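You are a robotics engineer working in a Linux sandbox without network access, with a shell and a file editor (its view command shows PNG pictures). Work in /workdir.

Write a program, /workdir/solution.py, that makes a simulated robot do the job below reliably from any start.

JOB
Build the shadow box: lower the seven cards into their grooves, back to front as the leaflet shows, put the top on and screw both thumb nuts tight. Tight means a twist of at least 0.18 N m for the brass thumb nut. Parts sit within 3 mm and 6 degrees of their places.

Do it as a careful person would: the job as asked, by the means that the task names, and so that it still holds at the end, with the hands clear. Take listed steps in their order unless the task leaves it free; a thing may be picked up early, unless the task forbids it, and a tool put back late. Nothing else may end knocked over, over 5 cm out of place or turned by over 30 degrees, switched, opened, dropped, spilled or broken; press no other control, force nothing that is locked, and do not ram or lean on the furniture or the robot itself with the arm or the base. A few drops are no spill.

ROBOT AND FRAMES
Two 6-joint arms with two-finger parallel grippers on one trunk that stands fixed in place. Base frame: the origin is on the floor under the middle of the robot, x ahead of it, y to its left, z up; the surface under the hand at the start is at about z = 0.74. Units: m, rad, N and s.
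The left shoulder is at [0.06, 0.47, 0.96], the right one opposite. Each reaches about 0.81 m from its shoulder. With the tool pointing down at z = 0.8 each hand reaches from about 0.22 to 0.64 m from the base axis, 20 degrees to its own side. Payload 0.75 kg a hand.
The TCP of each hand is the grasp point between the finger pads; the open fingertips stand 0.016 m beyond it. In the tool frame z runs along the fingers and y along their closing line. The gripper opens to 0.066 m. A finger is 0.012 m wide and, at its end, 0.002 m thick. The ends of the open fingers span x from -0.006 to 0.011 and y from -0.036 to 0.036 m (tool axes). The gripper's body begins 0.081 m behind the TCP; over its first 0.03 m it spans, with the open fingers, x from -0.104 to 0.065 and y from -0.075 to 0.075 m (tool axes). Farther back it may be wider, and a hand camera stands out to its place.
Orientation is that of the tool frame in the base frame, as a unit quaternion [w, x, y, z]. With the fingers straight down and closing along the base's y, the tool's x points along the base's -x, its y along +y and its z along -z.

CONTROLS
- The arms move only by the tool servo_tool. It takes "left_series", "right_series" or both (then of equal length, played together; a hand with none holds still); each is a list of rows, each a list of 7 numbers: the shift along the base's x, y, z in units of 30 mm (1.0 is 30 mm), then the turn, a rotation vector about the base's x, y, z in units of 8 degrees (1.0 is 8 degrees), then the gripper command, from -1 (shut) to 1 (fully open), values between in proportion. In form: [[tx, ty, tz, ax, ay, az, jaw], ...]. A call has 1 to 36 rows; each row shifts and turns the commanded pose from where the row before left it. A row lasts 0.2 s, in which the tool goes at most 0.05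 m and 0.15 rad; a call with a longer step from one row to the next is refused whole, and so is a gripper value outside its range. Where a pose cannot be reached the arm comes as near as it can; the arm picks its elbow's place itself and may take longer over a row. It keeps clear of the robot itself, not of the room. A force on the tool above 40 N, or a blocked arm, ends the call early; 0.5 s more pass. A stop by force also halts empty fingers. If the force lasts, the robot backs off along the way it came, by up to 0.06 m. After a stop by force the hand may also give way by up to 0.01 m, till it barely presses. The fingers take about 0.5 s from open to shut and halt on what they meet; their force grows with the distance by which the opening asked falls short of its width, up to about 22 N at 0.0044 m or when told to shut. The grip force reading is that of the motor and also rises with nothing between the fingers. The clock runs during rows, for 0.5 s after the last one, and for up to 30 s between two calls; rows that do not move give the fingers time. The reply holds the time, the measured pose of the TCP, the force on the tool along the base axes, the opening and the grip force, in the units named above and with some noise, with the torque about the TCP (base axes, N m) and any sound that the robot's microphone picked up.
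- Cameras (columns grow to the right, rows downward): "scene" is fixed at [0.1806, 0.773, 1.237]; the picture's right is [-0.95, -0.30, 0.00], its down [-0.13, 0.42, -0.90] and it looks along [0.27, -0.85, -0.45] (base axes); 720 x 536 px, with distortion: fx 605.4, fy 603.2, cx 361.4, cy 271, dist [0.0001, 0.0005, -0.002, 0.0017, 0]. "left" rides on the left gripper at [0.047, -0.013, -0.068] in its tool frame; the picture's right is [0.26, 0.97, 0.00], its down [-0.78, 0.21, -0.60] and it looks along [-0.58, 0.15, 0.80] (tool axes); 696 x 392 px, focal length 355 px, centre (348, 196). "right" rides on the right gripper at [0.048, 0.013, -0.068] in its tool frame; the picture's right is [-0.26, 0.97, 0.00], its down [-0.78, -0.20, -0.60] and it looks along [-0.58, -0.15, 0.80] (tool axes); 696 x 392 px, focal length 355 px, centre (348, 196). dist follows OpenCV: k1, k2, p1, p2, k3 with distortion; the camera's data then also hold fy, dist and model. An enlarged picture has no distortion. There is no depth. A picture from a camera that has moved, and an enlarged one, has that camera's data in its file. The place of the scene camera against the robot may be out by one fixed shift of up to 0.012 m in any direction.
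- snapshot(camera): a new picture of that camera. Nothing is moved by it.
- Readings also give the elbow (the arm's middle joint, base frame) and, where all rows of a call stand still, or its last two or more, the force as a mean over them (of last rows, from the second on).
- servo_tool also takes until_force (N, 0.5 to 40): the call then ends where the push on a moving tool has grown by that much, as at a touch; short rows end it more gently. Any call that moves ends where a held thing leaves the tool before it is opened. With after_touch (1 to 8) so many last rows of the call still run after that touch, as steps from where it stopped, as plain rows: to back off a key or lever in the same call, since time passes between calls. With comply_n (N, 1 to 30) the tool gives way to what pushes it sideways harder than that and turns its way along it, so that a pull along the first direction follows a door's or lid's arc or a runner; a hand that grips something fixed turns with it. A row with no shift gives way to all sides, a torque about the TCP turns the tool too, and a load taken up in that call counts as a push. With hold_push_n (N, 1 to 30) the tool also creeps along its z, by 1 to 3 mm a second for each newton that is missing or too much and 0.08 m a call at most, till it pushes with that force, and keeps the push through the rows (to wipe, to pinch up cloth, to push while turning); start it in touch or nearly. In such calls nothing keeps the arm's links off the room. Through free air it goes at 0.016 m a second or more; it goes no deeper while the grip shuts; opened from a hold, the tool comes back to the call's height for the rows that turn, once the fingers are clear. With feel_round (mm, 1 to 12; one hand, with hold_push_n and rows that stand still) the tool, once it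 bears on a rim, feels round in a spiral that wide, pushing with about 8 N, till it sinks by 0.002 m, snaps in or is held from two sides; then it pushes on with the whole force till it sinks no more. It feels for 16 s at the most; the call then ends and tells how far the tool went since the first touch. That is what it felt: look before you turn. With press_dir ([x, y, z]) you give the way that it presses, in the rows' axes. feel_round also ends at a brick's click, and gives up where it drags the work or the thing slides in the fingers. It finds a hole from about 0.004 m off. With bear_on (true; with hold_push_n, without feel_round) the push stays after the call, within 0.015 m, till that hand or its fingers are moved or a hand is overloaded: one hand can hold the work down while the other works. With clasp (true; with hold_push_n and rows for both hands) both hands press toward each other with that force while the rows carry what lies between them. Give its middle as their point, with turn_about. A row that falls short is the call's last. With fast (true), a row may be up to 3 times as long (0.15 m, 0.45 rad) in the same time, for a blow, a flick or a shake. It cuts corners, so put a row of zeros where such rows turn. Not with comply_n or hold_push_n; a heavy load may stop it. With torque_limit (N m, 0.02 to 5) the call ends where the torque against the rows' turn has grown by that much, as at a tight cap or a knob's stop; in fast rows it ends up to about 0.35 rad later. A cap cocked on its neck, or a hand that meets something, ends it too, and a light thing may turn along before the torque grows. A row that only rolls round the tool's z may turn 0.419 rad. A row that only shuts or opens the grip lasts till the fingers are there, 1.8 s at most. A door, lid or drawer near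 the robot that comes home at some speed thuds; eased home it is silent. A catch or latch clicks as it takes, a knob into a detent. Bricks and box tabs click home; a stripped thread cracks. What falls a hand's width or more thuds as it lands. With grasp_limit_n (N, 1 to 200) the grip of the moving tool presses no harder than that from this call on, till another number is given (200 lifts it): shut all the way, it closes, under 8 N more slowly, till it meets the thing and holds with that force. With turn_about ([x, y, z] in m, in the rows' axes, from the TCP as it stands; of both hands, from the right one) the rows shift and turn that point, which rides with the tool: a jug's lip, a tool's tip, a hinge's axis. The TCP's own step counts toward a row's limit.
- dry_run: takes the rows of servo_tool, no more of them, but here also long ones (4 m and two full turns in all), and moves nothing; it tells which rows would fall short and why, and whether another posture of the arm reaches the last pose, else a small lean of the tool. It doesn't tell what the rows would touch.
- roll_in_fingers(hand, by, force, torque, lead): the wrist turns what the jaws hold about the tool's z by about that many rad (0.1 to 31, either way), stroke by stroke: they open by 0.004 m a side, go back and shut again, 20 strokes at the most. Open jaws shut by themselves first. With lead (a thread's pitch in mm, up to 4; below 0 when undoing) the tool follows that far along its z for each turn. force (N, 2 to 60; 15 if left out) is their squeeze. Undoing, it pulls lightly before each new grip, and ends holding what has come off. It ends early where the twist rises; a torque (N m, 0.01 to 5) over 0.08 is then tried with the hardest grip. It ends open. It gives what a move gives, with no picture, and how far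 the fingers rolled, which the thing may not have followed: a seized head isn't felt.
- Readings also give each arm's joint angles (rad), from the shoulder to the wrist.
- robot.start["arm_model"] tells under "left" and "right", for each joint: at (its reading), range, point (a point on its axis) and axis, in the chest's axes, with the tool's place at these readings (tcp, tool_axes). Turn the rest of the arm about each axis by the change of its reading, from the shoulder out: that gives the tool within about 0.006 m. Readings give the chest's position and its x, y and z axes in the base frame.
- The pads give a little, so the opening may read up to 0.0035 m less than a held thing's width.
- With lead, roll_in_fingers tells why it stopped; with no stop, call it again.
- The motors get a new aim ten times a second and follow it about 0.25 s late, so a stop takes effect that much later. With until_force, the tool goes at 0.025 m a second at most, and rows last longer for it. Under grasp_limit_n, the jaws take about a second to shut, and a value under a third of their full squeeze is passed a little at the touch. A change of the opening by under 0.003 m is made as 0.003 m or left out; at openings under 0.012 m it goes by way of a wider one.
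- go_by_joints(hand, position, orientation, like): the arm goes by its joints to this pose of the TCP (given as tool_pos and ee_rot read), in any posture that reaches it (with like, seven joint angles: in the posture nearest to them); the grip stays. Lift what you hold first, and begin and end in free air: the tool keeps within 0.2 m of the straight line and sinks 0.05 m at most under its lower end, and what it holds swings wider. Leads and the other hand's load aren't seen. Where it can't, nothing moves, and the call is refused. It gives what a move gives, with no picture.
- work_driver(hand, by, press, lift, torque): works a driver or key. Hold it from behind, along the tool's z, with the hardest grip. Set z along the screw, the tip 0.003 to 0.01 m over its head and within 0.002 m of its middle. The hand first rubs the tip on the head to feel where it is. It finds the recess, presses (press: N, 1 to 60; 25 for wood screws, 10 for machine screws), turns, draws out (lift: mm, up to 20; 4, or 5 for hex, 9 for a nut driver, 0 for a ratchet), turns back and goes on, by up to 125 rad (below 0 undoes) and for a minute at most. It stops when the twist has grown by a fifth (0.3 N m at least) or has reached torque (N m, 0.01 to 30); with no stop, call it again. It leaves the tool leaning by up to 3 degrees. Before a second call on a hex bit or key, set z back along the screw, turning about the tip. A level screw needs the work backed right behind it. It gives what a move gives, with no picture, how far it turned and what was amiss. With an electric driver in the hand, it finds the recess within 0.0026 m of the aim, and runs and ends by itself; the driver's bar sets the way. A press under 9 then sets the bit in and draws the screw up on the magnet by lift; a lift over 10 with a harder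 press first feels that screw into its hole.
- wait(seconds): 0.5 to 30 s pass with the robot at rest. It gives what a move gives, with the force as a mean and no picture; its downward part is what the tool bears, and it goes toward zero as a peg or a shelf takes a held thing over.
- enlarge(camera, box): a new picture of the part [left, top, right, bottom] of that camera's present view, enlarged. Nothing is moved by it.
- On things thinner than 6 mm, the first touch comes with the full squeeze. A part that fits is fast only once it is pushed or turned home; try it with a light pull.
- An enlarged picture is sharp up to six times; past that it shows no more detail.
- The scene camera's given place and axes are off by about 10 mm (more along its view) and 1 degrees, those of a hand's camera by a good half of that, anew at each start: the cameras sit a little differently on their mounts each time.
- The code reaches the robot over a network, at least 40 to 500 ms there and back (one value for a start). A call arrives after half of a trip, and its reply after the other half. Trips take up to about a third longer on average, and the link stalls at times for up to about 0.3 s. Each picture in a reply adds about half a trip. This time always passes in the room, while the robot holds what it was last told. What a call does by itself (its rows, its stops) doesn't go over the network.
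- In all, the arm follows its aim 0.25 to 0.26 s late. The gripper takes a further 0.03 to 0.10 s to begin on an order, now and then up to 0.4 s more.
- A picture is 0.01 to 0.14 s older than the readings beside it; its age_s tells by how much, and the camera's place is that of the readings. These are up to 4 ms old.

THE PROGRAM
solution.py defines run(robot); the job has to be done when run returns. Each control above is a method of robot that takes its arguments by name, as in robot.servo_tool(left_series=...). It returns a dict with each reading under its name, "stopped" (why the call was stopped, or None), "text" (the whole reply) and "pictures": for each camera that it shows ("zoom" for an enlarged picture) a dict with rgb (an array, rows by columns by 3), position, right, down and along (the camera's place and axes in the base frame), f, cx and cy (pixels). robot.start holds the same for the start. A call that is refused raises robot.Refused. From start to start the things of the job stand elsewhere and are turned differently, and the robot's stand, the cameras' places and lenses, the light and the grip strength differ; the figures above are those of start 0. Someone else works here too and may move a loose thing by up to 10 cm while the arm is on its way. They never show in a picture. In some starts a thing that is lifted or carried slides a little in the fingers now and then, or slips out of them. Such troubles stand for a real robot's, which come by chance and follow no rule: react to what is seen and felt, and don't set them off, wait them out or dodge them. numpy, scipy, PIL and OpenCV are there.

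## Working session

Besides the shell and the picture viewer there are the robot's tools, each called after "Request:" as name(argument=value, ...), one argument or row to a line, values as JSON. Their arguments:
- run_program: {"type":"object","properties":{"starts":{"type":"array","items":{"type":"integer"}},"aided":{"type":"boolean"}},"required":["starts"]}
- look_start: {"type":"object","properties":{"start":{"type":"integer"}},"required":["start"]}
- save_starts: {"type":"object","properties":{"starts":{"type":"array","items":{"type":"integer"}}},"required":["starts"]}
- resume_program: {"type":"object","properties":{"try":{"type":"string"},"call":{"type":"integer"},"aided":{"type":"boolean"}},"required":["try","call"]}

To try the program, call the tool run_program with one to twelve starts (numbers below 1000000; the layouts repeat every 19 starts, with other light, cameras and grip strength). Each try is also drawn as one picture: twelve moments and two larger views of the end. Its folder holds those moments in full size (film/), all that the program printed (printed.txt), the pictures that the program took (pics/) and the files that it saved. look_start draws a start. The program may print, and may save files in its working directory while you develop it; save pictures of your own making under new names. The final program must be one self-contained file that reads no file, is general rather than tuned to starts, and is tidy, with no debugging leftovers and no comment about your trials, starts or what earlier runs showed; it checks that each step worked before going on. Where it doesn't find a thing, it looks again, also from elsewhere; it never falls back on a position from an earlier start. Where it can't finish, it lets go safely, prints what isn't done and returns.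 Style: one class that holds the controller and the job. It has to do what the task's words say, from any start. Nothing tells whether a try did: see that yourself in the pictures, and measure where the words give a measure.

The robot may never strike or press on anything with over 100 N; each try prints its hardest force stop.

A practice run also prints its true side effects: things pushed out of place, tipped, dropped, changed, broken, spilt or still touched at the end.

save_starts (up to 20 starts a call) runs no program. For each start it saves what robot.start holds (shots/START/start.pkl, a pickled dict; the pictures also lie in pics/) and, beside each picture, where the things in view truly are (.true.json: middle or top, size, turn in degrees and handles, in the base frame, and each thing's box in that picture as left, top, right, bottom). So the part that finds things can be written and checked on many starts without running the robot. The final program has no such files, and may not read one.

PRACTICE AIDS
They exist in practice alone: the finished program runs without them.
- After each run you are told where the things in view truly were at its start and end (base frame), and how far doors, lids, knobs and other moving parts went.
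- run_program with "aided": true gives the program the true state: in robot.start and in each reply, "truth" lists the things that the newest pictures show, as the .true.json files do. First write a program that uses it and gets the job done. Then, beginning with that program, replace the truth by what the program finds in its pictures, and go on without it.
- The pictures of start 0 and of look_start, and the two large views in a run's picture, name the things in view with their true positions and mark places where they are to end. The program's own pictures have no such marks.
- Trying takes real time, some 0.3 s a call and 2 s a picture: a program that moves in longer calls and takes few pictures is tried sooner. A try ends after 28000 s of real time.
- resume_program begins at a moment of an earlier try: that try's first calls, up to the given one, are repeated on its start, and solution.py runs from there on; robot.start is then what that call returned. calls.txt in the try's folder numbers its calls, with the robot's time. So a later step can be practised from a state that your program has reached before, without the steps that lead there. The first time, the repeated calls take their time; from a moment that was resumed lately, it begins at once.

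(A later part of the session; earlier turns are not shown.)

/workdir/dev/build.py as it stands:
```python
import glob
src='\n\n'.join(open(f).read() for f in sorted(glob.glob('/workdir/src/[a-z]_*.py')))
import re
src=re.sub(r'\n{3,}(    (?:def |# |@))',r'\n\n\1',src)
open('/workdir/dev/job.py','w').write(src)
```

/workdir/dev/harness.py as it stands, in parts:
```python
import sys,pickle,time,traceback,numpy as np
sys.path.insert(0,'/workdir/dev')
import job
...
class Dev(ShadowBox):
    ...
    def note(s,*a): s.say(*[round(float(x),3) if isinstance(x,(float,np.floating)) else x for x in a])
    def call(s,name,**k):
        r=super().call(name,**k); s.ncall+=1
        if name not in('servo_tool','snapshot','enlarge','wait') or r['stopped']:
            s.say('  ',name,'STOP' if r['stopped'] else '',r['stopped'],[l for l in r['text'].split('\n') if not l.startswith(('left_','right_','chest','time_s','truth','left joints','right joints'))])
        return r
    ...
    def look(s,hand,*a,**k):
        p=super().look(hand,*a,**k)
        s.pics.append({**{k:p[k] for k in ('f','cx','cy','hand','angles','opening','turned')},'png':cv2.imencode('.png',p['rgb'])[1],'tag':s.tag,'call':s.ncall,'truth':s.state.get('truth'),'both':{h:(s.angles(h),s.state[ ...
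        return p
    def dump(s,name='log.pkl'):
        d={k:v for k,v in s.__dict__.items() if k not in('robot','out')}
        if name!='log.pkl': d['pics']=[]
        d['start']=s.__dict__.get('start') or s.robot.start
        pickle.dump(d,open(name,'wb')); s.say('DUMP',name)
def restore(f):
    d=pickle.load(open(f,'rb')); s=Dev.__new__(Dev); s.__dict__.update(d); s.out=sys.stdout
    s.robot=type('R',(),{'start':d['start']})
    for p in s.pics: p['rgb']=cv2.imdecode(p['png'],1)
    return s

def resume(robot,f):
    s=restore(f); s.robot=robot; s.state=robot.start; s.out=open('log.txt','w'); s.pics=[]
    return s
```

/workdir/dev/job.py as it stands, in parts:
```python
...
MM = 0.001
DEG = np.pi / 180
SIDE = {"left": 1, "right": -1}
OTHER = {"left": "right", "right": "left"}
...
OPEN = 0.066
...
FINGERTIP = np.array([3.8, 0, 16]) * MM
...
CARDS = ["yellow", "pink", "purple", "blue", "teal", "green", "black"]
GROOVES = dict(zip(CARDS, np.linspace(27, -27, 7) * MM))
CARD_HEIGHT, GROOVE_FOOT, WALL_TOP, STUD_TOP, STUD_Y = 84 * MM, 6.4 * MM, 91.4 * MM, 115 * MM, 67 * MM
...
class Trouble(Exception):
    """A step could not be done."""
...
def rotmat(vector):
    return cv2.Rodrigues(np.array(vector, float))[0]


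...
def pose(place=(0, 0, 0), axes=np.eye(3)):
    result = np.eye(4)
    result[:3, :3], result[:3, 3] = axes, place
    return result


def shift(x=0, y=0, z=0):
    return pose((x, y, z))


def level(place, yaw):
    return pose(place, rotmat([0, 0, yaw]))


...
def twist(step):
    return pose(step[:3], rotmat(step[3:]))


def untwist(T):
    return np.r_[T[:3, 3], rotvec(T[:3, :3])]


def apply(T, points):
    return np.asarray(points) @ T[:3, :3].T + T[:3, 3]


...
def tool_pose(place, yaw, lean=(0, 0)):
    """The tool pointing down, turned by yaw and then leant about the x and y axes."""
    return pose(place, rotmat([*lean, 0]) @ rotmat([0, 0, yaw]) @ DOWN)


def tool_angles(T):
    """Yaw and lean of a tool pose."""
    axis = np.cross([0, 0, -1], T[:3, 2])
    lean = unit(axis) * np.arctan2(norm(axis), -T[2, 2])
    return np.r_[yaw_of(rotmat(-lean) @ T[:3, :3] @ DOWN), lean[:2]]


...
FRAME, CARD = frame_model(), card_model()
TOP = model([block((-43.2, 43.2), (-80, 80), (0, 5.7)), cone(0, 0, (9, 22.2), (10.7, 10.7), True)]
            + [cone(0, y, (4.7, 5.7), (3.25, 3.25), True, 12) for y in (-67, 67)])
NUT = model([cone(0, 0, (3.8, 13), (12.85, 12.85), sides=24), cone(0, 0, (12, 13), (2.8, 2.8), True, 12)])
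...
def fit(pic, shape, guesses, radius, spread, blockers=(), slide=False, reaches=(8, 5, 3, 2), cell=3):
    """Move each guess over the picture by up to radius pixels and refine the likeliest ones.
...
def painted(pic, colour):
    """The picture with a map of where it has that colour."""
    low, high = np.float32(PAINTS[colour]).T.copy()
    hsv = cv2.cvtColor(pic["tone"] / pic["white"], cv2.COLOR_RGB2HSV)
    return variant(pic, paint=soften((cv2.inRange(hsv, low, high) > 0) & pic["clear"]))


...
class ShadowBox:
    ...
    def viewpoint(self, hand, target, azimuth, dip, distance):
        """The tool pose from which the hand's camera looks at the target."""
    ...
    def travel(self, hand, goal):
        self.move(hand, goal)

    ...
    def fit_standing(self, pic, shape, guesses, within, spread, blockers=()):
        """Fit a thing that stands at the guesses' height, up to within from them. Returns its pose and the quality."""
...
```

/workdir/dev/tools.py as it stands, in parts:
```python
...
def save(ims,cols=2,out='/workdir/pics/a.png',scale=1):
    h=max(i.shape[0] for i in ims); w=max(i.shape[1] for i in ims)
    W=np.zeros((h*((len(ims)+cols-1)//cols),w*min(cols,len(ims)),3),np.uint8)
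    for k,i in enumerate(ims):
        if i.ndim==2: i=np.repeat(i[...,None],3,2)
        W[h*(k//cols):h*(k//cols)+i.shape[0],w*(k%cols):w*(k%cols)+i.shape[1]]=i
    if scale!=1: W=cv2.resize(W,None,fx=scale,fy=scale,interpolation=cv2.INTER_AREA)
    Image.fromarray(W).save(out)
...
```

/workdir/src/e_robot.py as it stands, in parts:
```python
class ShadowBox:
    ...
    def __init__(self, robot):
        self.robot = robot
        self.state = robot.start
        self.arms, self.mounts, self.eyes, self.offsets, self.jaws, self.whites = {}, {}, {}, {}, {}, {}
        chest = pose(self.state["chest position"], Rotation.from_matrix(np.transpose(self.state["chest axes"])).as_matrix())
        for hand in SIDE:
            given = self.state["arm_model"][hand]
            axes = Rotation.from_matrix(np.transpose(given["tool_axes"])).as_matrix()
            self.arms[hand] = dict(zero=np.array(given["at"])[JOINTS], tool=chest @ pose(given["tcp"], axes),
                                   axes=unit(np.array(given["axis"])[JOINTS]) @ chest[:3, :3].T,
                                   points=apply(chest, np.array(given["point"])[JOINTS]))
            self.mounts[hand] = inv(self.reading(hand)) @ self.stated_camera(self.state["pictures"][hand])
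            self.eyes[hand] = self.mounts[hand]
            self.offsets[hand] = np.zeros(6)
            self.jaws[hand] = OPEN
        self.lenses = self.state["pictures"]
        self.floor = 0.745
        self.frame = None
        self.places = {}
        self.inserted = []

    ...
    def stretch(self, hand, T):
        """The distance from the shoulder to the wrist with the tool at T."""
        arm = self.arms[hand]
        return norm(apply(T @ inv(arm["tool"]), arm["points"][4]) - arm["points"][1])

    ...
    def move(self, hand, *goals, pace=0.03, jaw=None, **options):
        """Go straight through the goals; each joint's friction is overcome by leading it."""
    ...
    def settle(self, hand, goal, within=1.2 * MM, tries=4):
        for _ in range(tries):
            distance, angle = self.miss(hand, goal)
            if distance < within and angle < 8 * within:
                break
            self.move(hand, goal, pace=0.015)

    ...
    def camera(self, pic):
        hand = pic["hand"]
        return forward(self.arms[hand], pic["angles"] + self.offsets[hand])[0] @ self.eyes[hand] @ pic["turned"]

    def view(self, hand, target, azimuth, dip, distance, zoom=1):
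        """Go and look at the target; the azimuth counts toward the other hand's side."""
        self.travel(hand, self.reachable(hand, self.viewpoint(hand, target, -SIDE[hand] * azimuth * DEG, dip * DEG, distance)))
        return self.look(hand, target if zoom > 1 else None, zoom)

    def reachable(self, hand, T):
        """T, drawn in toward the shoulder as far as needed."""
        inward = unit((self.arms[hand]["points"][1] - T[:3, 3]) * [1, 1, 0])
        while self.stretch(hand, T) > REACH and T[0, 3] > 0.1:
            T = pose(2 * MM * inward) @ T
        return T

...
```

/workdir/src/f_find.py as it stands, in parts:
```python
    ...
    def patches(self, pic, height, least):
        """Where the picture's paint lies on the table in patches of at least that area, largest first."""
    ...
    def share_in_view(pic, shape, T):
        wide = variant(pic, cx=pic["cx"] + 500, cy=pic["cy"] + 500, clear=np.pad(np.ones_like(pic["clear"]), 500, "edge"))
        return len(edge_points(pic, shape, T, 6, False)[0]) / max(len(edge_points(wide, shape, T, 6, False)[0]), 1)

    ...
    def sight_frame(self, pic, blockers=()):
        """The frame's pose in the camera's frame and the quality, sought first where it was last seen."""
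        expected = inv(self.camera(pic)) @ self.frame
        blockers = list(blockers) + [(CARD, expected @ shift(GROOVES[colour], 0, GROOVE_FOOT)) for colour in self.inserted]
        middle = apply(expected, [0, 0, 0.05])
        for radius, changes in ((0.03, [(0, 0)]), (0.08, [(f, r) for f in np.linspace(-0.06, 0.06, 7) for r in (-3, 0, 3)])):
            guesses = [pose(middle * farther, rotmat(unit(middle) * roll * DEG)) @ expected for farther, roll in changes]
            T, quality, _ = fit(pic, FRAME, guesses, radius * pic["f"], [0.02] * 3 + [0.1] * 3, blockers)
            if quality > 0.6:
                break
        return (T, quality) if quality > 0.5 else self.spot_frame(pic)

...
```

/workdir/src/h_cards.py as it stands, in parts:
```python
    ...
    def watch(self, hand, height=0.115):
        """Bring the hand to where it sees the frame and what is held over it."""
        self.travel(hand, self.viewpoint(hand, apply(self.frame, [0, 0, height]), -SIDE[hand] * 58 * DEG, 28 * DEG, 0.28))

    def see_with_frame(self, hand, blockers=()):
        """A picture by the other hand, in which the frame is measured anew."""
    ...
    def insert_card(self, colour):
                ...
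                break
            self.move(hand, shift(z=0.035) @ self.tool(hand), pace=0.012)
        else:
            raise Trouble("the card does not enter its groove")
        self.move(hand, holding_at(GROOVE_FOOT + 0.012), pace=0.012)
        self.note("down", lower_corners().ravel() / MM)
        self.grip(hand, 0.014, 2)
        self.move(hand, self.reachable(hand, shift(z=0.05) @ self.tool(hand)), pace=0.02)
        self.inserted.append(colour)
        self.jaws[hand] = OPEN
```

Request:
run_program(
  starts=[25,6],
  aided=true,
)

```text
start 25: the program ran to its end; ended at 289 s after 171 calls; force stops 0; side effects: none; picture: runs/021_start25/film.png
truly, at the start (base frame, m): black tree card middle [0.36, -0.18, 0.787], turned -90.0 degrees; green meadow card middle [0.355, 0.195, 0.787], turned -90.0 degrees; teal pine wood card middle [0.48, -0.18, 0.787], turned -90.0 degrees; blue hill card middle [0.415, 0.195, 0.787], turned -90.0 degrees; purple mountain card middle [0.42, -0.18, 0.787], turned -90.0 degrees; pink cloud card middle [0.295, 0.195, 0.787], turned -90.0 degrees; yellow sun card middle [0.475, 0.195, 0.787], turned -90.0 degrees; oak top with a knob middle [0.431, 0.401, 0.767], turned 107.0 degrees; brass thumb nut middle [0.455, -0.3, 0.751], turned 90.0 degrees; brass thumb nut middle [0.385, -0.3, 0.751], turned 90.0 degrees; grooved oak frame middle [0.399, 0.01, 0.802], turned -90.0 degrees; shadow box project tray middle [0.38, 0.01, 0.75], turned -90.0 degrees
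truly, at the end (base frame, m): black tree card middle [0.365, 0.013, 0.797], turned -90.0 degrees; green meadow card middle [0.374, 0.013, 0.797], turned -90.0 degrees; teal pine wood card middle [0.383, 0.012, 0.797], turned -90.0 degrees; blue hill card middle [0.392, 0.013, 0.797], turned -90.0 degrees; purple mountain card middle [0.4, 0.012, 0.797], turned -90.0 degrees; pink cloud card middle [0.409, 0.012, 0.797], turned -90.0 degrees; yellow sun card middle [0.418, 0.013, 0.797], turned -90.0 degrees; oak top with a knob middle [0.431, 0.401, 0.767], turned 107.0 degrees; brass thumb nut middle [0.455, -0.3, 0.751], turned 90.0 degrees; brass thumb nut middle [0.385, -0.3, 0.751], turned 90.0 degrees; grooved oak frame middle [0.391, 0.012, 0.802], turned -90.0 degrees; shadow box project tray middle [0.38, 0.01, 0.75], turned -90.0 degrees; shadow box leaflet middle [0.708, 0.051, 0.873], turned -95.0 degrees

start 6: the program ran to its end; ended at 286 s after 158 calls; force stops 0; side effects: none; picture: runs/021_start6/film.png
truly, at the start (base frame, m): black tree card middle [0.36, -0.18, 0.787], turned -90.0 degrees; green meadow card middle [0.355, 0.195, 0.787], turned -90.0 degrees; teal pine wood card middle [0.48, -0.18, 0.787], turned -90.0 degrees; blue hill card middle [0.415, 0.195, 0.787], turned -90.0 degrees; purple mountain card middle [0.42, -0.18, 0.787], turned -90.0 degrees; pink cloud card middle [0.295, 0.195, 0.787], turned -90.0 degrees; yellow sun card middle [0.475, 0.195, 0.787], turned -90.0 degrees; oak top with a knob middle [0.431, 0.401, 0.767], turned 107.0 degrees; brass thumb nut middle [0.455, -0.3, 0.751], turned 90.0 degrees; brass thumb nut middle [0.385, -0.3, 0.751], turned 90.0 degrees; grooved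 oak frame middle [0.399, 0.01, 0.802], turned -90.0 degrees; shadow box project tray middle [0.38, 0.01, 0.75], turned -90.0 degrees; shadow box leaflet middle [0.708, 0.051, 0.873], turned -95.0 degrees
truly, at the end (base frame, m): black tree card middle [0.371, 0.005, 0.797], turned -90.0 degrees; green meadow card middle [0.38, 0.006, 0.797], turned -89.0 degrees; teal pine wood card middle [0.389, 0.005, 0.797], turned -89.0 degrees; blue hill card middle [0.398, 0.006, 0.797], turned -89.0 degrees; purple mountain card middle [0.407, 0.005, 0.797], turned -89.0 degrees; pink cloud card middle [0.416, 0.006, 0.797], turned -89.0 degrees; yellow sun card middle [0.425, 0.006, 0.797], turned -90.0 degrees; oak top with a knob middle [0.431, 0.401, 0.767], turned 107.0 degrees; brass thumb nut middle [0.455, -0.3, 0.751], turned 90.0 degrees; brass thumb nut middle [0.385, -0.3, 0.751], turned 90.0 degrees; grooved oak frame middle [0.397, 0.006, 0.802], turned -89.0 degrees; shadow box project tray middle [0.38, 0.01, 0.75], turned -90.0 degrees; shadow box leaflet middle [0.708, 0.051, 0.873], turned -95.0 degrees
```

```bash
cd /workdir; grep -h 'moved\|down\|DUMP' runs/021_start25/log.txt runs/021_start6/log.txt | cut -c1-150
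```

```text
 20  33.8 DUMP s0.pkl
 34  57.1 yellow 0.89 [ -0.27   2.14 121.94   0.49  -0.22  -0.31] moved [ 0.24 -0.33 -1.57  0.06 -0.01 -0.07]
 38  61.9 yellow 0.861 [ 0.24  0.95 75.14 -0.49 -0.19  0.02] moved [ 0.34 -0.26 -0.58 -0.35 -0.09  0.15]
 39  64.3 down [-0.99  0.9  18.27 -1.13  0.9  18.06]
 55  86.3 pink 0.909 [  0.31   0.36 117.11   0.49   0.     0.38] moved [-0.23 -2.43 -1.93 -0.01 -0.36  0.2 ]
 60  92.3 pink 0.829 [ 0.17 -0.92 74.8  -0.17  0.1   0.16] moved [-0.41 -0.58 -1.14 -0.28  0.23 -0.  ]
 61  94.7 down [-1.7   0.73 19.43 -2.17  0.73 19.98]
 74 120.6 purple 0.92 [  5.52  -5.12 115.85  -0.93  -0.74   0.06] moved [ 0.96  1.03 -1.57  0.23 -0.63  0.07]
 79 126.7 purple 0.863 [-0.5   2.12 79.23  0.67  0.04  0.11] moved [-0.34  1.04  0.66  0.38  0.16  0.01]
 80 129.3 down [-0.58 -0.31 18.43 -0.43 -0.31 18.3 ]
 94 156.4 blue 0.88 [  0.17   5.15 122.86   0.38   0.88   0.14] moved [-1.63  1.14 -1.84 -0.2   1.05  0.3 ]
101 164.7 blue 0.854 [-0.39 -2.43 79.45 -0.49 -0.12 -0.57] moved [-1.49 -2.62  0.54 -0.4   0.14 -0.65]
102 167.3 down [-2.99  2.2  17.48 -3.2   2.2  17.91]
117 195.8 teal 0.865 [  3.3   -3.73 121.84  -1.07  -0.41   0.33] moved [-0.73  3.06 -0.37 -0.35 -0.09  0.54]
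122 201.9 teal 0.935 [-0.44  1.27 75.62  1.23  0.79 -0.17] moved [-0.81  0.9  -0.18  1.07  0.88 -0.08]
123 204.3 down [-1.03 -0.85 19.51 -0.47 -0.84 19.27]
138 232.7 green 0.888 [  0.69  -0.17 120.61   0.14  -0.46  -0.48] moved [-0.25 -0.29 -4.32 -0.44 -0.6  -0.2 ]
142 237.5 green 0.852 [-0.94 -1.54 78.46 -0.39 -0.22 -0.42] moved [-0.6  -1.88  0.74 -0.17 -0.23 -0.07]
143 240.0 down [-1.24  1.12 17.7  -1.36  1.12 17.89]
161 271.7 black 0.842 [  3.57  -4.25 118.14  -0.43   0.2   -0.12] moved [ 1.07 -0.2   0.06  0.47  0.32  0.13]
166 277.7 black 0.8 [-0.74  1.45 75.8   0.79 -0.07  0.56] moved [-0.11  1.19 -0.23  0.57 -0.03  0.18]
167 280.2 down [ 0.12 -0.53 20.99 -0.08 -0.53 20.79]
171 288.9 DUMP s1.pkl
171 288.9 DUMP log.pkl
 20  35.5 DUMP s0.pkl
 31  56.1 yellow 0.894 [ -0.76   0.53 123.84   0.54  -0.41  -0.36] moved [-2.36 -1.53 -1.05 -0.28  0.16 -0.13]
 37  64.1 yellow 0.942 [ 1.39  0.2  73.06  0.18  0.24  0.28] moved [-0.1   1.23 -1.83  0.34  0.43  0.11]
 38  66.7 down [-1.18  1.11 19.79 -0.99  1.11 19.75]
 51  86.0 pink 0.948 [  0.81   4.47 115.3   -0.01   0.6   -0.05] moved [ 1.51  2.12 -2.87 -0.6   0.07 -0.13]
 59  96.4 pink 0.935 [ 1.4   2.36 74.24 -0.15  0.02 -0.09] moved [ 0.7   0.99 -1.67 -0.13 -0.17  0.03]
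 60  99.0 down [-0.13  2.07 20.45  0.38  2.07 20.75]
 77 130.7 purple 0.883 [  1.45   3.25 120.48  -0.26   0.38   0.08] moved [-0.73  2.73 -0.19 -0.02  0.23  0.5 ]
 82 137.2 purple 0.962 [-0.84  0.93 74.98  0.62 -0.02  0.24] moved [ 0.19  0.06 -0.32  0.55 -0.02 -0.31]
 83 139.8 down [-1.24 -1.07 20.25 -0.54 -1.07 20.36]
 96 166.7 blue 0.986 [  2.75   2.44 119.67   0.23  -0.25   0.13] moved [ 1.8  -0.23 -3.03 -0.45  0.13  0.3 ]
101 172.9 blue 0.859 [-0.65  0.19 79.95 -0.3  -0.56 -0.32] moved [-0.25 -1.26  0.14 -0.31 -0.53 -0.16]
102 175.7 down [ 0.32  0.21 17.88  0.95  0.21 18.34]
116 203.8 teal 0.955 [ -0.2   -0.35 123.3   -0.38   0.36   0.7 ] moved [0.42 1.88 0.18 0.32 0.37 0.25]
119 207.6 teal 0.945 [-1.03  0.85 79.07  0.17 -0.54  0.27] moved [-0.48  0.59  0.47 -0.14 -0.28  0.17]
120 210.4 down [ 0.48 -0.35 17.08  0.15 -0.35 17.3 ]
133 236.9 green 0.944 [  1.88   1.08 120.23   0.18  -1.24  -0.47] moved [ 0.76 -1.64 -0.54 -0.36 -1.22 -0.33]
136 240.6 green 0.86 [-0.62 -0.83 75.18 -0.3   0.34 -0.36] moved [-1.11 -1.13  0.44 -0.19  0.19 -0.02]
137 243.2 down [ 0.02  0.46 20.56  0.58  0.46 20.82]
150 270.2 black 0.958 [ -0.43  -1.63 120.06  -0.26   0.31   0.54] moved [-0.15 -0.98 -0.64  0.15  0.25  0.42]
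153 274.1 black 0.881 [-1.06  1.31 73.28  0.37 -0.14  0.39] moved [-0.95  1.17 -2.23  0.31 -0.14  0.36]
154 276.7 down [ 0.04 -0.95 19.8   0.27 -0.95 19.78]
158 285.4 DUMP s1.pkl
158 285.4 DUMP log.pkl
```

```bash
cd /workdir && cat > src/i_top.py <<'EOF'
    # The top

    def strain(self, hand, T):
        """How awkward it is for the arm to have its tool at T."""
        yaw, *lean = tool_angles(T)
        return (max(self.stretch(hand, T) - 0.56, 0) / 0.02) ** 4 + ((SIDE[hand] * yaw / DEG - 20) / 80) ** 4 + (norm(lean) / DEG / 30) ** 2

    def round_grip(self, hand, point, place, goals, leans=(0, 10, 20, 30)):
        """The grip on a round part that suits its place and one of its goals best. Returns the part's pose in the tool's frame, and that goal."""
        choices = []
        for lean in leans:
            for yaw in range(0, 360, 15):
                axes = rotmat([0, 0, yaw * DEG]) @ tool_pose((0, 0, 0), 0, (0, -lean * DEG))[:3, :3]
                grip = pose(point - axes @ FINGERTIP, axes)
                choices += [(self.strain(hand, place @ grip) + self.strain(hand, goal @ grip), inv(grip), goal) for goal in goals]
        return min(choices, key=lambda choice: choice[0])[1:]

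    def spot_top(self, pic):
        best, back = (None, 0), inv(self.camera(pic))
        for point in self.patches(painted(pic, "oak"), 0.015, 0.004):
            guesses = [back @ level(point + [0, 0, 0.009], yaw) for yaw in np.arange(0, 180, 6) * DEG]
            T, quality, _ = fit(pic, TOP, guesses, 0.1 * pic["f"], [0.02] * 3 + [0.1] * 3, reaches=(12, 8, 5, 3, 2))
            if T is not None and quality * self.share_in_view(pic, TOP, T) > best[1]:
                best = (inv(back) @ T, quality * self.share_in_view(pic, TOP, T))
        return best

    def measure_top(self, hand, held):
        pic = self.see_with_frame(hand, [(TOP, self.tool(hand) @ held)])
        tool = inv(self.camera(pic)) @ self.tool(hand)
        turned = [twist([0, 0, 0, x * DEG, y * DEG, z * DEG]) for x in (-6, 0, 6) for y in (-6, 0, 6) for z in (-6, 0, 6)]
        for changes in ([np.eye(4)], turned):
            T, quality, _ = fit(pic, TOP, [tool @ held @ c for c in changes], 0.04 * pic["f"], [0.01] * 3 + [0.1] * 3)
            if quality > 0.7:
                break
        self.note("top", quality, untwist(inv(self.frame) @ self.camera(pic) @ T) * [1e3, 1e3, 1e3, 57, 57, 57],
                  "moved", untwist(inv(tool @ held) @ T) * [1e3, 1e3, 1e3, 57, 57, 57])
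        if quality < 0.5:
            raise Trouble("the top is not in sight")
        return inv(tool) @ T

    def put_top_on(self):
        hand = "left" if self.places["top"][1, 3] > self.frame[1, 3] else "right"
        self.watch(OTHER[hand])
        top, quality = self.spot_top(self.view(hand, self.places["top"][:3, 3], 0, 65, 0.28, 1.2))
        self.note("top", quality, untwist(top) * [1e3, 1e3, 1e3, 57, 57, 57])
        ends = [self.frame @ level([0, 0, STUD_TOP], turn) for turn in (0, np.pi)]
        held, end = self.round_grip(hand, [0, 0, 10.5 * MM], top, ends)
        turn = inv(ends[0]) @ end
        grip = top @ inv(held)
        self.move(hand, self.reachable(hand, shift(z=0.05) @ grip), jaw=0.05)
        self.settle(hand, shift(z=0.025) @ grip, 2.5 * MM)
        self.move(hand, grip, pace=0.012)
        self.settle(hand, grip, 1.5 * MM)
        self.note("grip", self.grip(hand, 0, 1))
        held = inv(self.tool(hand)) @ top

        def holding_at(height):
            return self.frame @ shift(z=height) @ turn @ inv(held)

        def holes():
            studs = np.array([[0, STUD_Y, 0], [0, -STUD_Y, 0]])
            return apply(inv(self.frame) @ self.tool(hand) @ held @ turn, studs) - studs

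        high = holding_at(STUD_TOP + 0.025)
        self.move(hand, shift(z=0.03) @ self.tool(hand), pace=0.012)
        self.move(hand, self.reachable(hand, shift(z=high[2, 3] - self.tool(hand)[2, 3]) @ self.tool(hand)))
        self.move(hand, high)
        for _ in range(5):
            held = self.measure_top(hand, held)
            self.move(hand, holding_at(STUD_TOP + 0.006), pace=0.012)
            held = self.measure_top(hand, held)
            for _ in range(8):
                self.move(hand, holding_at(STUD_TOP + 0.003), pace=0.012)
                self.note("holes", holes().ravel() / MM)
                if (norm(holes()[:, :2], axis=1) < 1.2 * MM).all():
                    break
            self.move(hand, holding_at(STUD_TOP - 0.011), pace=0.006)
            held = self.measure_top(hand, held)
            if (holes()[:, 2] < STUD_TOP - 0.006).all():
                break
            self.move(hand, shift(z=0.025) @ self.tool(hand), pace=0.012)
        else:
            raise Trouble("the top does not go onto the studs")
        self.move(hand, holding_at(WALL_TOP), pace=0.008)
        self.grip(hand, 0.04, 2)
        self.move(hand, self.reachable(hand, shift(z=0.05) @ self.tool(hand)), pace=0.02)
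        self.measure_top(hand, inv(self.tool(hand)) @ self.frame @ shift(z=WALL_TOP))
        self.fitted.append((TOP, shift(z=WALL_TOP)))
        self.jaws[hand] = OPEN
EOF
python3 - <<'EOF'
import re
for p,a,b in (('src/f_find.py','[(CARD, expected @ shift(GROOVES[colour], 0, GROOVE_FOOT)) for colour in self.inserted]','[(shape, expected @ place) for shape, place in self.fitted]'),
  ('src/h_cards.py','self.inserted.append(colour)','self.fitted.append((CARD, shift(GROOVES[colour], 0, GROOVE_FOOT)))'),('src/e_robot.py','self.inserted = []','self.fitted = []')):
    t=open(p).read(); assert a in t; open(p,'w').write(t.replace(a,b))
EOF
python3 dev/build.py; cat > solution.py <<'EOF'
import sys; sys.path.insert(0,'/workdir/dev')
from harness import *
def run(robot):
    s=resume(robot,'/workdir/runs/021_start25/s1.pkl')
    s.fitted=[(CARD, shift(GROOVES[c], 0, GROOVE_FOOT)) for c in CARDS]
    try:
        s.places['top']=level([.43,.39,.755],0); s.tag='top'
        s.put_top_on(); s.dump('s2.pkl')
    finally: s.dump()
EOF
```

```text
(no output)
```

Request:
resume_program(
  try="021_start25",
  call=171,
  aided=true,
)

```text
start 25: the program ran to its end; ended at 318 s after 20 calls; force stops 0; side effects: none; picture: runs/022_start25/film.png
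truly, at the start (base frame, m): black tree card middle [0.36, -0.18, 0.787], turned -90.0 degrees; green meadow card middle [0.355, 0.195, 0.787], turned -90.0 degrees; teal pine wood card middle [0.48, -0.18, 0.787], turned -90.0 degrees; blue hill card middle [0.415, 0.195, 0.787], turned -90.0 degrees; purple mountain card middle [0.42, -0.18, 0.787], turned -90.0 degrees; pink cloud card middle [0.295, 0.195, 0.787], turned -90.0 degrees; yellow sun card middle [0.475, 0.195, 0.787], turned -90.0 degrees; oak top with a knob middle [0.431, 0.401, 0.767], turned 107.0 degrees; brass thumb nut middle [0.455, -0.3, 0.751], turned 90.0 degrees; brass thumb nut middle [0.385, -0.3, 0.751], turned 90.0 degrees; grooved oak frame middle [0.399, 0.01, 0.802], turned -90.0 degrees; shadow box project tray middle [0.38, 0.01, 0.75], turned -90.0 degrees
truly, at the end (base frame, m): black tree card middle [0.365, 0.012, 0.797], turned -90.0 degrees; green meadow card middle [0.374, 0.013, 0.797], turned -90.0 degrees; teal pine wood card middle [0.383, 0.012, 0.797], turned -90.0 degrees; blue hill card middle [0.392, 0.012, 0.797], turned -90.0 degrees; purple mountain card middle [0.4, 0.012, 0.797], turned -90.0 degrees; pink cloud card middle [0.409, 0.012, 0.797], turned -90.0 degrees; yellow sun card middle [0.418, 0.012, 0.797], turned -90.0 degrees; oak top with a knob middle [0.391, 0.013, 0.851], turned 90.0 degrees; grooved oak frame middle [0.391, 0.012, 0.802], turned -90.0 degrees; shadow box project tray middle [0.38, 0.01, 0.75], turned -90.0 degrees; shadow box leaflet middle [0.708, 0.051, 0.873], turned -95.0 degrees
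```

```bash
cd /workdir; cat runs/022_start25/log.txt | cut -c1-170; tail -3 runs/022_start25/calls.txt; cat > t.py <<'EOF'
import sys; sys.path.insert(0,'dev')
from tools import *
s=restore('runs/022_start25/log.pkl')
save([p['rgb'][::-1,::-1] for p in s.pics[-4:]],2)
EOF
python3 t.py
```

```text
172 290.3   mv right [ 297. -134.  956.] [65. 26. -7.] err [-0.5  1.2 -0.7] 0.4deg st 0.371 F [1.3, 2.7, -0.8] op 0.066
173 293.9   mv left [346. 388. 933.] [-4. -7. 11.] err [-0.1 -2.1  0. ] 0.6deg st 0.370 F [-2.0, -1.1, -3.0] op 0.066
174 293.9 top 0.788 [428.2  401.89 755.79   2.12  -0.02  17.03]
175 296.7   mv left [429. 401. 833.] [17.  5. -9.] err [-3.2  1.9  3.8] 0.8deg st 0.355 F [0.2, -0.2, 0.6] op 0.0502
176 298.1   mv left [429. 401. 808.] [17.  5. -9.] err [ 0.1 -1.7 -0.7] 0.1deg st 0.351 F [-2.2, 0.5, -0.5] op 0.0502
177 299.7   mv left [429. 401. 783.] [17.  5. -9.] err [ 1.2  0.6 -0.4] 0.4deg st 0.349 F [6.7, -0.9, 0.1] op 0.0502
178 300.7 grip 0.021
179 302.4   mv left [430. 401. 812.] [17.  5. -9.] err [-2.2  2.4 -2.7] 0.6deg st 0.352 F [0.9, 0.1, -2.2] op 0.0205
180 304.2   mv left [428. 404. 914.] [17.  5. -9.] err [ 3.3 -3.1 -1.5] 0.4deg st 0.378 F [-2.0, 1.1, -3.8] op 0.0205
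181 307.9   mv left [391.  14. 914.] [  0.   0. -10.] err [ 1.   3.6 -6.3] 0.8deg st 0.564 F [-8.7, 13.1, -4.3] op 0.0205
182 307.9 frame 0.661 [-0.09 -2.01 -0.27 -0.27 -0.18  0.09]
182 307.9 top 0.77 [  2.33   4.73 132.36   0.99  -0.47   0.1 ] moved [ 0.76 -0.64 -1.57 -0.1  -0.48  0.09]
183 309.6   mv left [389.  14. 897.] [  0.  -0. -10.] err [-0.3 -0.4 -1.3] 0.3deg st 0.560 F [-7.6, 10.9, -3.7] op 0.0205
184 309.6 frame 0.61 [-0.11  0.2   0.09  0.12  0.08 -0.  ]
184 309.6 top 0.776 [ -0.82  -0.58 119.87  -0.07   0.06  -0.  ] moved [-0.33 -0.36  0.22 -0.12 -0.06 -0.05]
185 311.1   mv left [390.  14. 894.] [  0.   0. -10.] err [-0.1  0.3 -1.5] 0.3deg st 0.560 F [-4.0, 6.2, -4.6] op 0.0205
185 311.1 holes [  0.22   0.33 116.58  -0.11   0.33 116.45]
186 312.8   mv left [390.  14. 880.] [  0.   0. -10.] err [-0.3 -0.3  1.3] 0.2deg st 0.557 F [-7.2, 11.2, -5.1] op 0.0205
187 312.8 frame 0.644 [-0.08  0.03  0.09 -0.03  0.13  0.02]
187 312.8 top 0.786 [ -0.76  -0.57 105.27  -0.03   0.06   0.07] moved [-0.35 -0.16  0.1   0.03  0.34  0.1 ]
188 314.5   mv left [390.  14. 867.] [  0.   0. -10.] err [-0.7  0.8 -0. ] 0.1deg st 0.554 F [2.1, -2.6, -2.0] op 0.0205
190 317.3   mv left [389.  15. 917.] [  0.   0. -10.] err [ 1.3 -1.3 -5.1] 0.2deg st 0.564 F [10.2, -15.9, 1.6] op 0.0396
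191 317.3 frame 0.639 [ 0.16 -0.29 -0.37 -0.16 -0.13 -0.03]
191 317.3 top 0.818 [-0.84  0.51 91.79  0.15  0.02 -0.15] moved [-0.88  0.48  0.02 -0.01 -0.11 -0.18]
191 317.3 DUMP s2.pkl
191 317.3 DUMP log.pkl
189 315.7 s servo_tool
190 317.3 s servo_tool
191 317.4 s enlarge
```

View /workdir/pics/a.png

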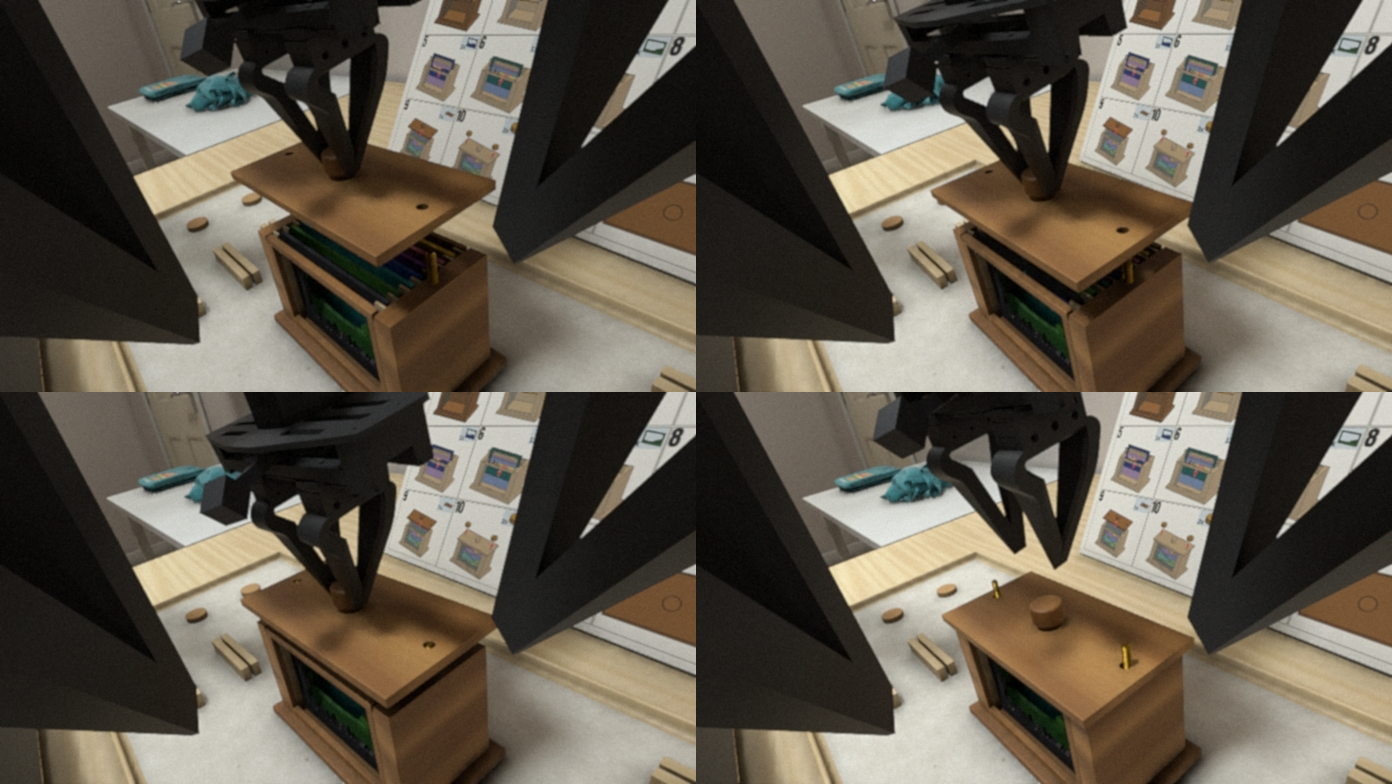

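```bash
cd /workdir && cat > src/j_nuts.py <<'EOF'
    # The nuts

    def spot_nuts(self, pic, height=0):
        brass = painted(pic, "brass")
        found = [self.fit_standing(pic, NUT, [level(point + [0, 0, height], 0)], 0.01, [0.01, 0.01, 0.001, 0.003, 0.003, 0.01])
                 for point in self.patches(brass, height + 0.01, 0.0002)]
        return [(nut, quality) for nut, quality in found if quality > 0.3]

    def measure_nut(self, hand, held):
        pic = self.look(hand, apply(self.tool(hand) @ held, [0, 0, 0.01]), 1.6)
        eye = self.eyes[hand] @ pic["turned"]
        T, quality, _ = fit(pic, NUT, [inv(eye) @ held], 0.06 * pic["f"], [0.01, 0.01, 0.01, 0.03, 0.03, 0.001])
        self.note("nut", quality, untwist(inv(held) @ eye @ T) * [1e3, 1e3, 1e3, 57, 57, 57], (eye @ T)[:3, 3] / MM)
        return eye @ T

    def take_nut(self, hand, nut, yaw):
        grip = tool_pose(nut[:3, 3] + [0, 0, 0.021], yaw)
        self.travel(hand, shift(z=0.11) @ grip)
        self.move(hand, shift(z=0.04) @ grip)
        found = self.spot_nuts(self.look(hand, nut[:3, 3], 1.6))
        self.note("nuts", [(T[:3, 3] / MM, q) for T, q in found])
        nut = min((T for T, _ in found), key=lambda T: norm((T - nut)[:2, 3]))
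        grip = tool_pose(nut[:3, 3] + [0, 0, 0.021], yaw)
        self.move(hand, shift(z=0.012) @ grip, jaw=0.042, pace=0.012)
        self.move(hand, grip, pace=0.012)
        self.settle(hand, grip, 1 * MM, 8)
        self.note("grip", self.grip(hand, 0, 1))
        held = inv(self.tool(hand)) @ nut
        self.move(hand, shift(z=0.03) @ self.tool(hand), pace=0.012)
        return self.measure_nut(hand, held)
EOF
python3 dev/build.py; cat > solution.py <<'EOF'
import sys; sys.path.insert(0,'/workdir/dev')
from harness import *
def run(robot):
    s=resume(robot,'/workdir/runs/022_start25/s2.pkl')
    try:
        s.tag='nut'; hand='right'
        s.travel('left',s.viewpoint('left',apply(s.frame,[0,0,.09]),-58*DEG,28*DEG,.28))
        s.see_with_frame('right')
        held=s.take_nut(hand,level([.385,-.298,s.floor],0),-20*DEG)
        def at(h): return tool_pose(apply(s.frame,[0,-STUD_Y,h]),-20*DEG)@shift(*-held[:3,3])
        s.move(hand,shift(z=.15)@s.tool(hand)); s.move(hand,at(.145)); s.look(hand); s.see_with_frame('right')
        held=s.measure_nut(hand,held)
        s.move(hand,at(.12),pace=.012); s.settle(hand,at(.118),.8*MM,8)
        stud=apply(s.frame,[0,-STUD_Y,.112])
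        s.look('left',stud,5)
        s.held=held; s.dump('s3.pkl')
        s.move(hand,at(.108),pace=.004)
        s.look('left',stud,5); s.note(apply(inv(s.frame),apply(s.tool(hand),held[:3,3]))/MM)
        for k in range(3):
            r=s.call('roll_in_fingers',hand=hand,by=6.3,force=15,lead=.8,torque=.2)
            s.note(apply(inv(s.frame),apply(s.tool(hand),held[:3,3]))/MM,tool_angles(s.tool(hand))/DEG,s.state[hand+'_opening'])
            s.look('left',stud,5); s.note([t for t in s.state['truth'] if 'nut' in t['name'] or 'frame' in t['name']])
    finally: s.dump()
EOF
```

```text
(no output)
```

Request:
resume_program(
  try="022_start25",
  call=191,
  aided=true,
)

```text
start 25: the program ran to its end; ended at 377 s after 33 calls; force stops 0; side effects: none; picture: runs/023_start25/film.png
truly, at the start (base frame, m): black tree card middle [0.36, -0.18, 0.787], turned -90.0 degrees; green meadow card middle [0.355, 0.195, 0.787], turned -90.0 degrees; teal pine wood card middle [0.48, -0.18, 0.787], turned -90.0 degrees; blue hill card middle [0.415, 0.195, 0.787], turned -90.0 degrees; purple mountain card middle [0.42, -0.18, 0.787], turned -90.0 degrees; pink cloud card middle [0.295, 0.195, 0.787], turned -90.0 degrees; yellow sun card middle [0.475, 0.195, 0.787], turned -90.0 degrees; oak top with a knob middle [0.431, 0.401, 0.767], turned 107.0 degrees; brass thumb nut middle [0.455, -0.3, 0.751], turned 90.0 degrees; brass thumb nut middle [0.385, -0.3, 0.751], turned 90.0 degrees; grooved oak frame middle [0.399, 0.01, 0.802], turned -90.0 degrees; shadow box project tray middle [0.38, 0.01, 0.75], turned -90.0 degrees
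truly, at the end (base frame, m): black tree card middle [0.365, 0.012, 0.797], turned -90.0 degrees; green meadow card middle [0.374, 0.013, 0.797], turned -90.0 degrees; teal pine wood card middle [0.383, 0.012, 0.797], turned -90.0 degrees; blue hill card middle [0.392, 0.012, 0.797], turned -90.0 degrees; purple mountain card middle [0.4, 0.012, 0.797], turned -90.0 degrees; pink cloud card middle [0.409, 0.012, 0.797], turned -90.0 degrees; yellow sun card middle [0.418, 0.012, 0.797], turned -90.0 degrees; oak top with a knob middle [0.391, 0.013, 0.851], turned 90.0 degrees; brass thumb nut middle [0.455, -0.3, 0.751], turned 90.0 degrees; brass thumb nut middle [0.391, -0.055, 0.857], turned 31.0 degrees; grooved oak frame middle [0.391, 0.012, 0.802], turned -90.0 degrees; shadow box project tray middle [0.38, 0.01, 0.75], turned -90.0 degrees; shadow box leaflet middle [0.708, 0.051, 0.873], turned -95.0 degrees
```

```bash
cd /workdir; cat runs/023_start25/log.txt | cut -c1-600; cat > t.py <<'EOF'
import sys; sys.path.insert(0,'dev')
from tools import *
s=restore('runs/023_start25/log.pkl')
save([p['rgb'][::-1,::-1] for p in s.pics],3,scale=.8)
EOF
python3 t.py
```

```text
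192 321.3   mv left [294. 160. 929.] [-65. -26.  -7.] err [ 1.8 -0.9 16.6] 2.0deg st 0.340 F [0.7, -1.0, -1.3] op 0.0653
193 321.3 frame 0.654 [ 0.19  0.65  0.25  0.43 -0.04 -0.03]
194 326.2   mv right [ 385. -298.  879.] [-20.   0.   0.] err [-2.2 -1.6 -0.3] 1.4deg st 0.386 F [-0.2, -0.2, -0.2] op 0.066
195 327.8   mv right [ 385. -298.  809.] [-20.   0.   0.] err [-0.9  0.6  1.4] 0.2deg st 0.371 F [0.5, 0.6, 0.7] op 0.066
196 327.8 nuts [(array([ 384.33, -298.07,  745.86]), np.float64(0.6707722397331619)), (array([ 454.06, -298.23,  746.6 ]), np.float64(0.5933672903933832))]
197 329.8   mv right [ 384. -298.  779.] [-20.   0.   0.] err [ 0.2 -0.6 -0.8] 0.4deg st 0.368 F [-1.0, -0.3, -0.9] op 0.0419
198 331.0   mv right [ 384. -298.  767.] [-20.   0.   0.] err [0.5 0.6 1.3] 0.5deg st 0.367 F [2.2, 1.4, -1.0] op 0.0419
199 332.2   mv right [ 384. -298.  767.] [-20.   0.   0.] err [-1.1 -0.7 -0. ] 0.3deg st 0.367 F [-0.2, 1.3, -2.0] op 0.0419
200 333.6   mv right [ 384. -298.  767.] [-20.   0.   0.] err [-0.9 -0.8  0.1] 0.2deg st 0.367 F [-2.6, -1.6, -0.7] op 0.0419
201 334.8   mv right [ 384. -298.  767.] [-20.   0.   0.] err [ 0.9  0.6 -1.1] 0.3deg st 0.367 F [0.0, -0.8, 1.2] op 0.0419
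202 336.2   mv right [ 384. -298.  767.] [-20.   0.   0.] err [ 0.1 -0.1 -1. ] 0.3deg st 0.367 F [3.2, 1.5, -2.6] op 0.0419
203 337.4   mv right [ 384. -298.  767.] [-20.   0.   0.] err [ 0.1  0.8 -0.2] 0.3deg st 0.367 F [1.1, 2.0, -2.8] op 0.0419
204 338.4 grip 0.023
205 340.0   mv right [ 384. -298.  797.] [-20.   0.   0.] err [0.6 0.8 0.7] 0.1deg st 0.369 F [1.6, 0.4, -2.1] op 0.0231
206 340.0 nut 0.629 [ 0.07  0.88  0.26 -0.2  -0.09  0.27] [-0.12  0.83 20.61]
207 342.5   mv right [ 385. -297.  947.] [-20.  -0.   0.] err [ 2.1  1.  -1. ] 0.2deg st 0.413 F [3.8, 0.5, -1.1] op 0.0231
208 345.3   mv right [388. -55. 913.] [-20.   0.   0.] err [ 1.1 -1.5 -4.9] 0.5deg st 0.551 F [-8.5, -8.9, -3.4] op 0.0231
210 345.3 frame 0.656 [0.14 0.21 0.16 0.03 0.08 0.03]
211 345.3 nut 0.598 [ 0.01 -0.12 -0.04 -0.26 -0.21  0.  ] [-0.17  0.73 20.64]
212 347.4   mv right [388. -55. 888.] [-20.   0.   0.] err [ 0.1 -0.6 -0.7] 0.4deg st 0.545 F [7.7, 9.9, 0.8] op 0.0231
213 348.8   mv right [388. -55. 886.] [-20.   0.   0.] err [ 0.4 -0.3 -1. ] 0.3deg st 0.544 F [6.2, 6.9, 0.2] op 0.0231
214 350.1   mv right [388. -55. 886.] [-20.   0.   0.] err [-1.   0.2 -0.6] 0.3deg st 0.544 F [6.8, 8.2, 0.3] op 0.0231
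215 351.3   mv right [388. -55. 886.] [-20.   0.   0.] err [ 0.2  0.2 -0.4] 0.3deg st 0.544 F [0.7, -0.1, -2.7] op 0.0231
216 351.3 DUMP s3.pkl
217 353.1   mv right [388. -55. 876.] [-20.   0.   0.] err [-0.5  0.   4.9] 0.4deg st 0.542 F [-9.1, -10.2, -2.1] op 0.0231
218 353.1 [ -0.41 -66.85 112.93]
219 372.1    roll_in_fingers STOP the grip shut on nothing ['fingers rolled: 1.047', 'strokes: 1', 'stopped: the grip shut on nothing']
219 372.1 [  1.35 -67.17 114.55] [-28.04   0.39  -0.38] 0.0
220 372.1 [{'name': 'brass thumb nut', 'centre': [0.455, -0.3, 0.751], 'size': [0.026, 0.026, 0.013], 'yaw': 90.0, 'tilt': 0, 'foot_top_z': [0.745, 0.758]}, {'name': 'brass thumb nut', 'centre': [0.391, -0.055, 0.857], 'size': [0.026, 0.026, 0.013], 'yaw': 31.0, 'tilt': 0, 'foot_top_z': [0.851, 0.864]}, {'name': 'grooved oak frame', 'centre': [0.391, 0.012, 0.802], 'size': [0.164, 0.094, 0.115], 'yaw': -90.0, 'tilt': 0, 'foot_top_z': [0.745, 0.86]}]
221 374.4    roll_in_fingers STOP the jaws are shut, and hold nothing ['fingers rolled: 0.0', 'strokes: 0', 'stopped: the jaws are shut, and hold nothing']
221 374.4 [  1.35 -67.27 114.45] [-28.04   0.39  -0.38] 0.0
222 374.4 [{'name': 'brass thumb nut', 'centre': [0.455, -0.3, 0.751], 'size': [0.026, 0.026, 0.013], 'yaw': 90.0, 'tilt': 0, 'foot_top_z': [0.745, 0.758]}, {'name': 'brass thumb nut', 'centre': [0.391, -0.055, 0.857], 'size': [0.026, 0.026, 0.013], 'yaw': 31.0, 'tilt': 0, 'foot_top_z': [0.851, 0.864]}, {'name': 'grooved oak frame', 'centre': [0.391, 0.012, 0.802], 'size': [0.164, 0.094, 0.115], 'yaw': -90.0, 'tilt': 0, 'foot_top_z': [0.745, 0.86]}]
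223 376.8    roll_in_fingers STOP the jaws are shut, and hold nothing ['fingers rolled: 0.0', 'strokes: 0', 'stopped: the jaws are shut, and hold nothing']
223 376.8 [  1.25 -67.27 114.45] [-28.04   0.39  -0.38] 0.0
224 376.8 [{'name': 'brass thumb nut', 'centre': [0.455, -0.3, 0.751], 'size': [0.026, 0.026, 0.013], 'yaw': 90.0, 'tilt': 0, 'foot_top_z': [0.745, 0.758]}, {'name': 'brass thumb nut', 'centre': [0.391, -0.055, 0.857], 'size': [0.026, 0.026, 0.013], 'yaw': 31.0, 'tilt': 0, 'foot_top_z': [0.851, 0.864]}, {'name': 'grooved oak frame', 'centre': [0.391, 0.012, 0.802], 'size': [0.164, 0.094, 0.115], 'yaw': -90.0, 'tilt': 0, 'foot_top_z': [0.745, 0.86]}]
224 376.8 DUMP log.pkl
```

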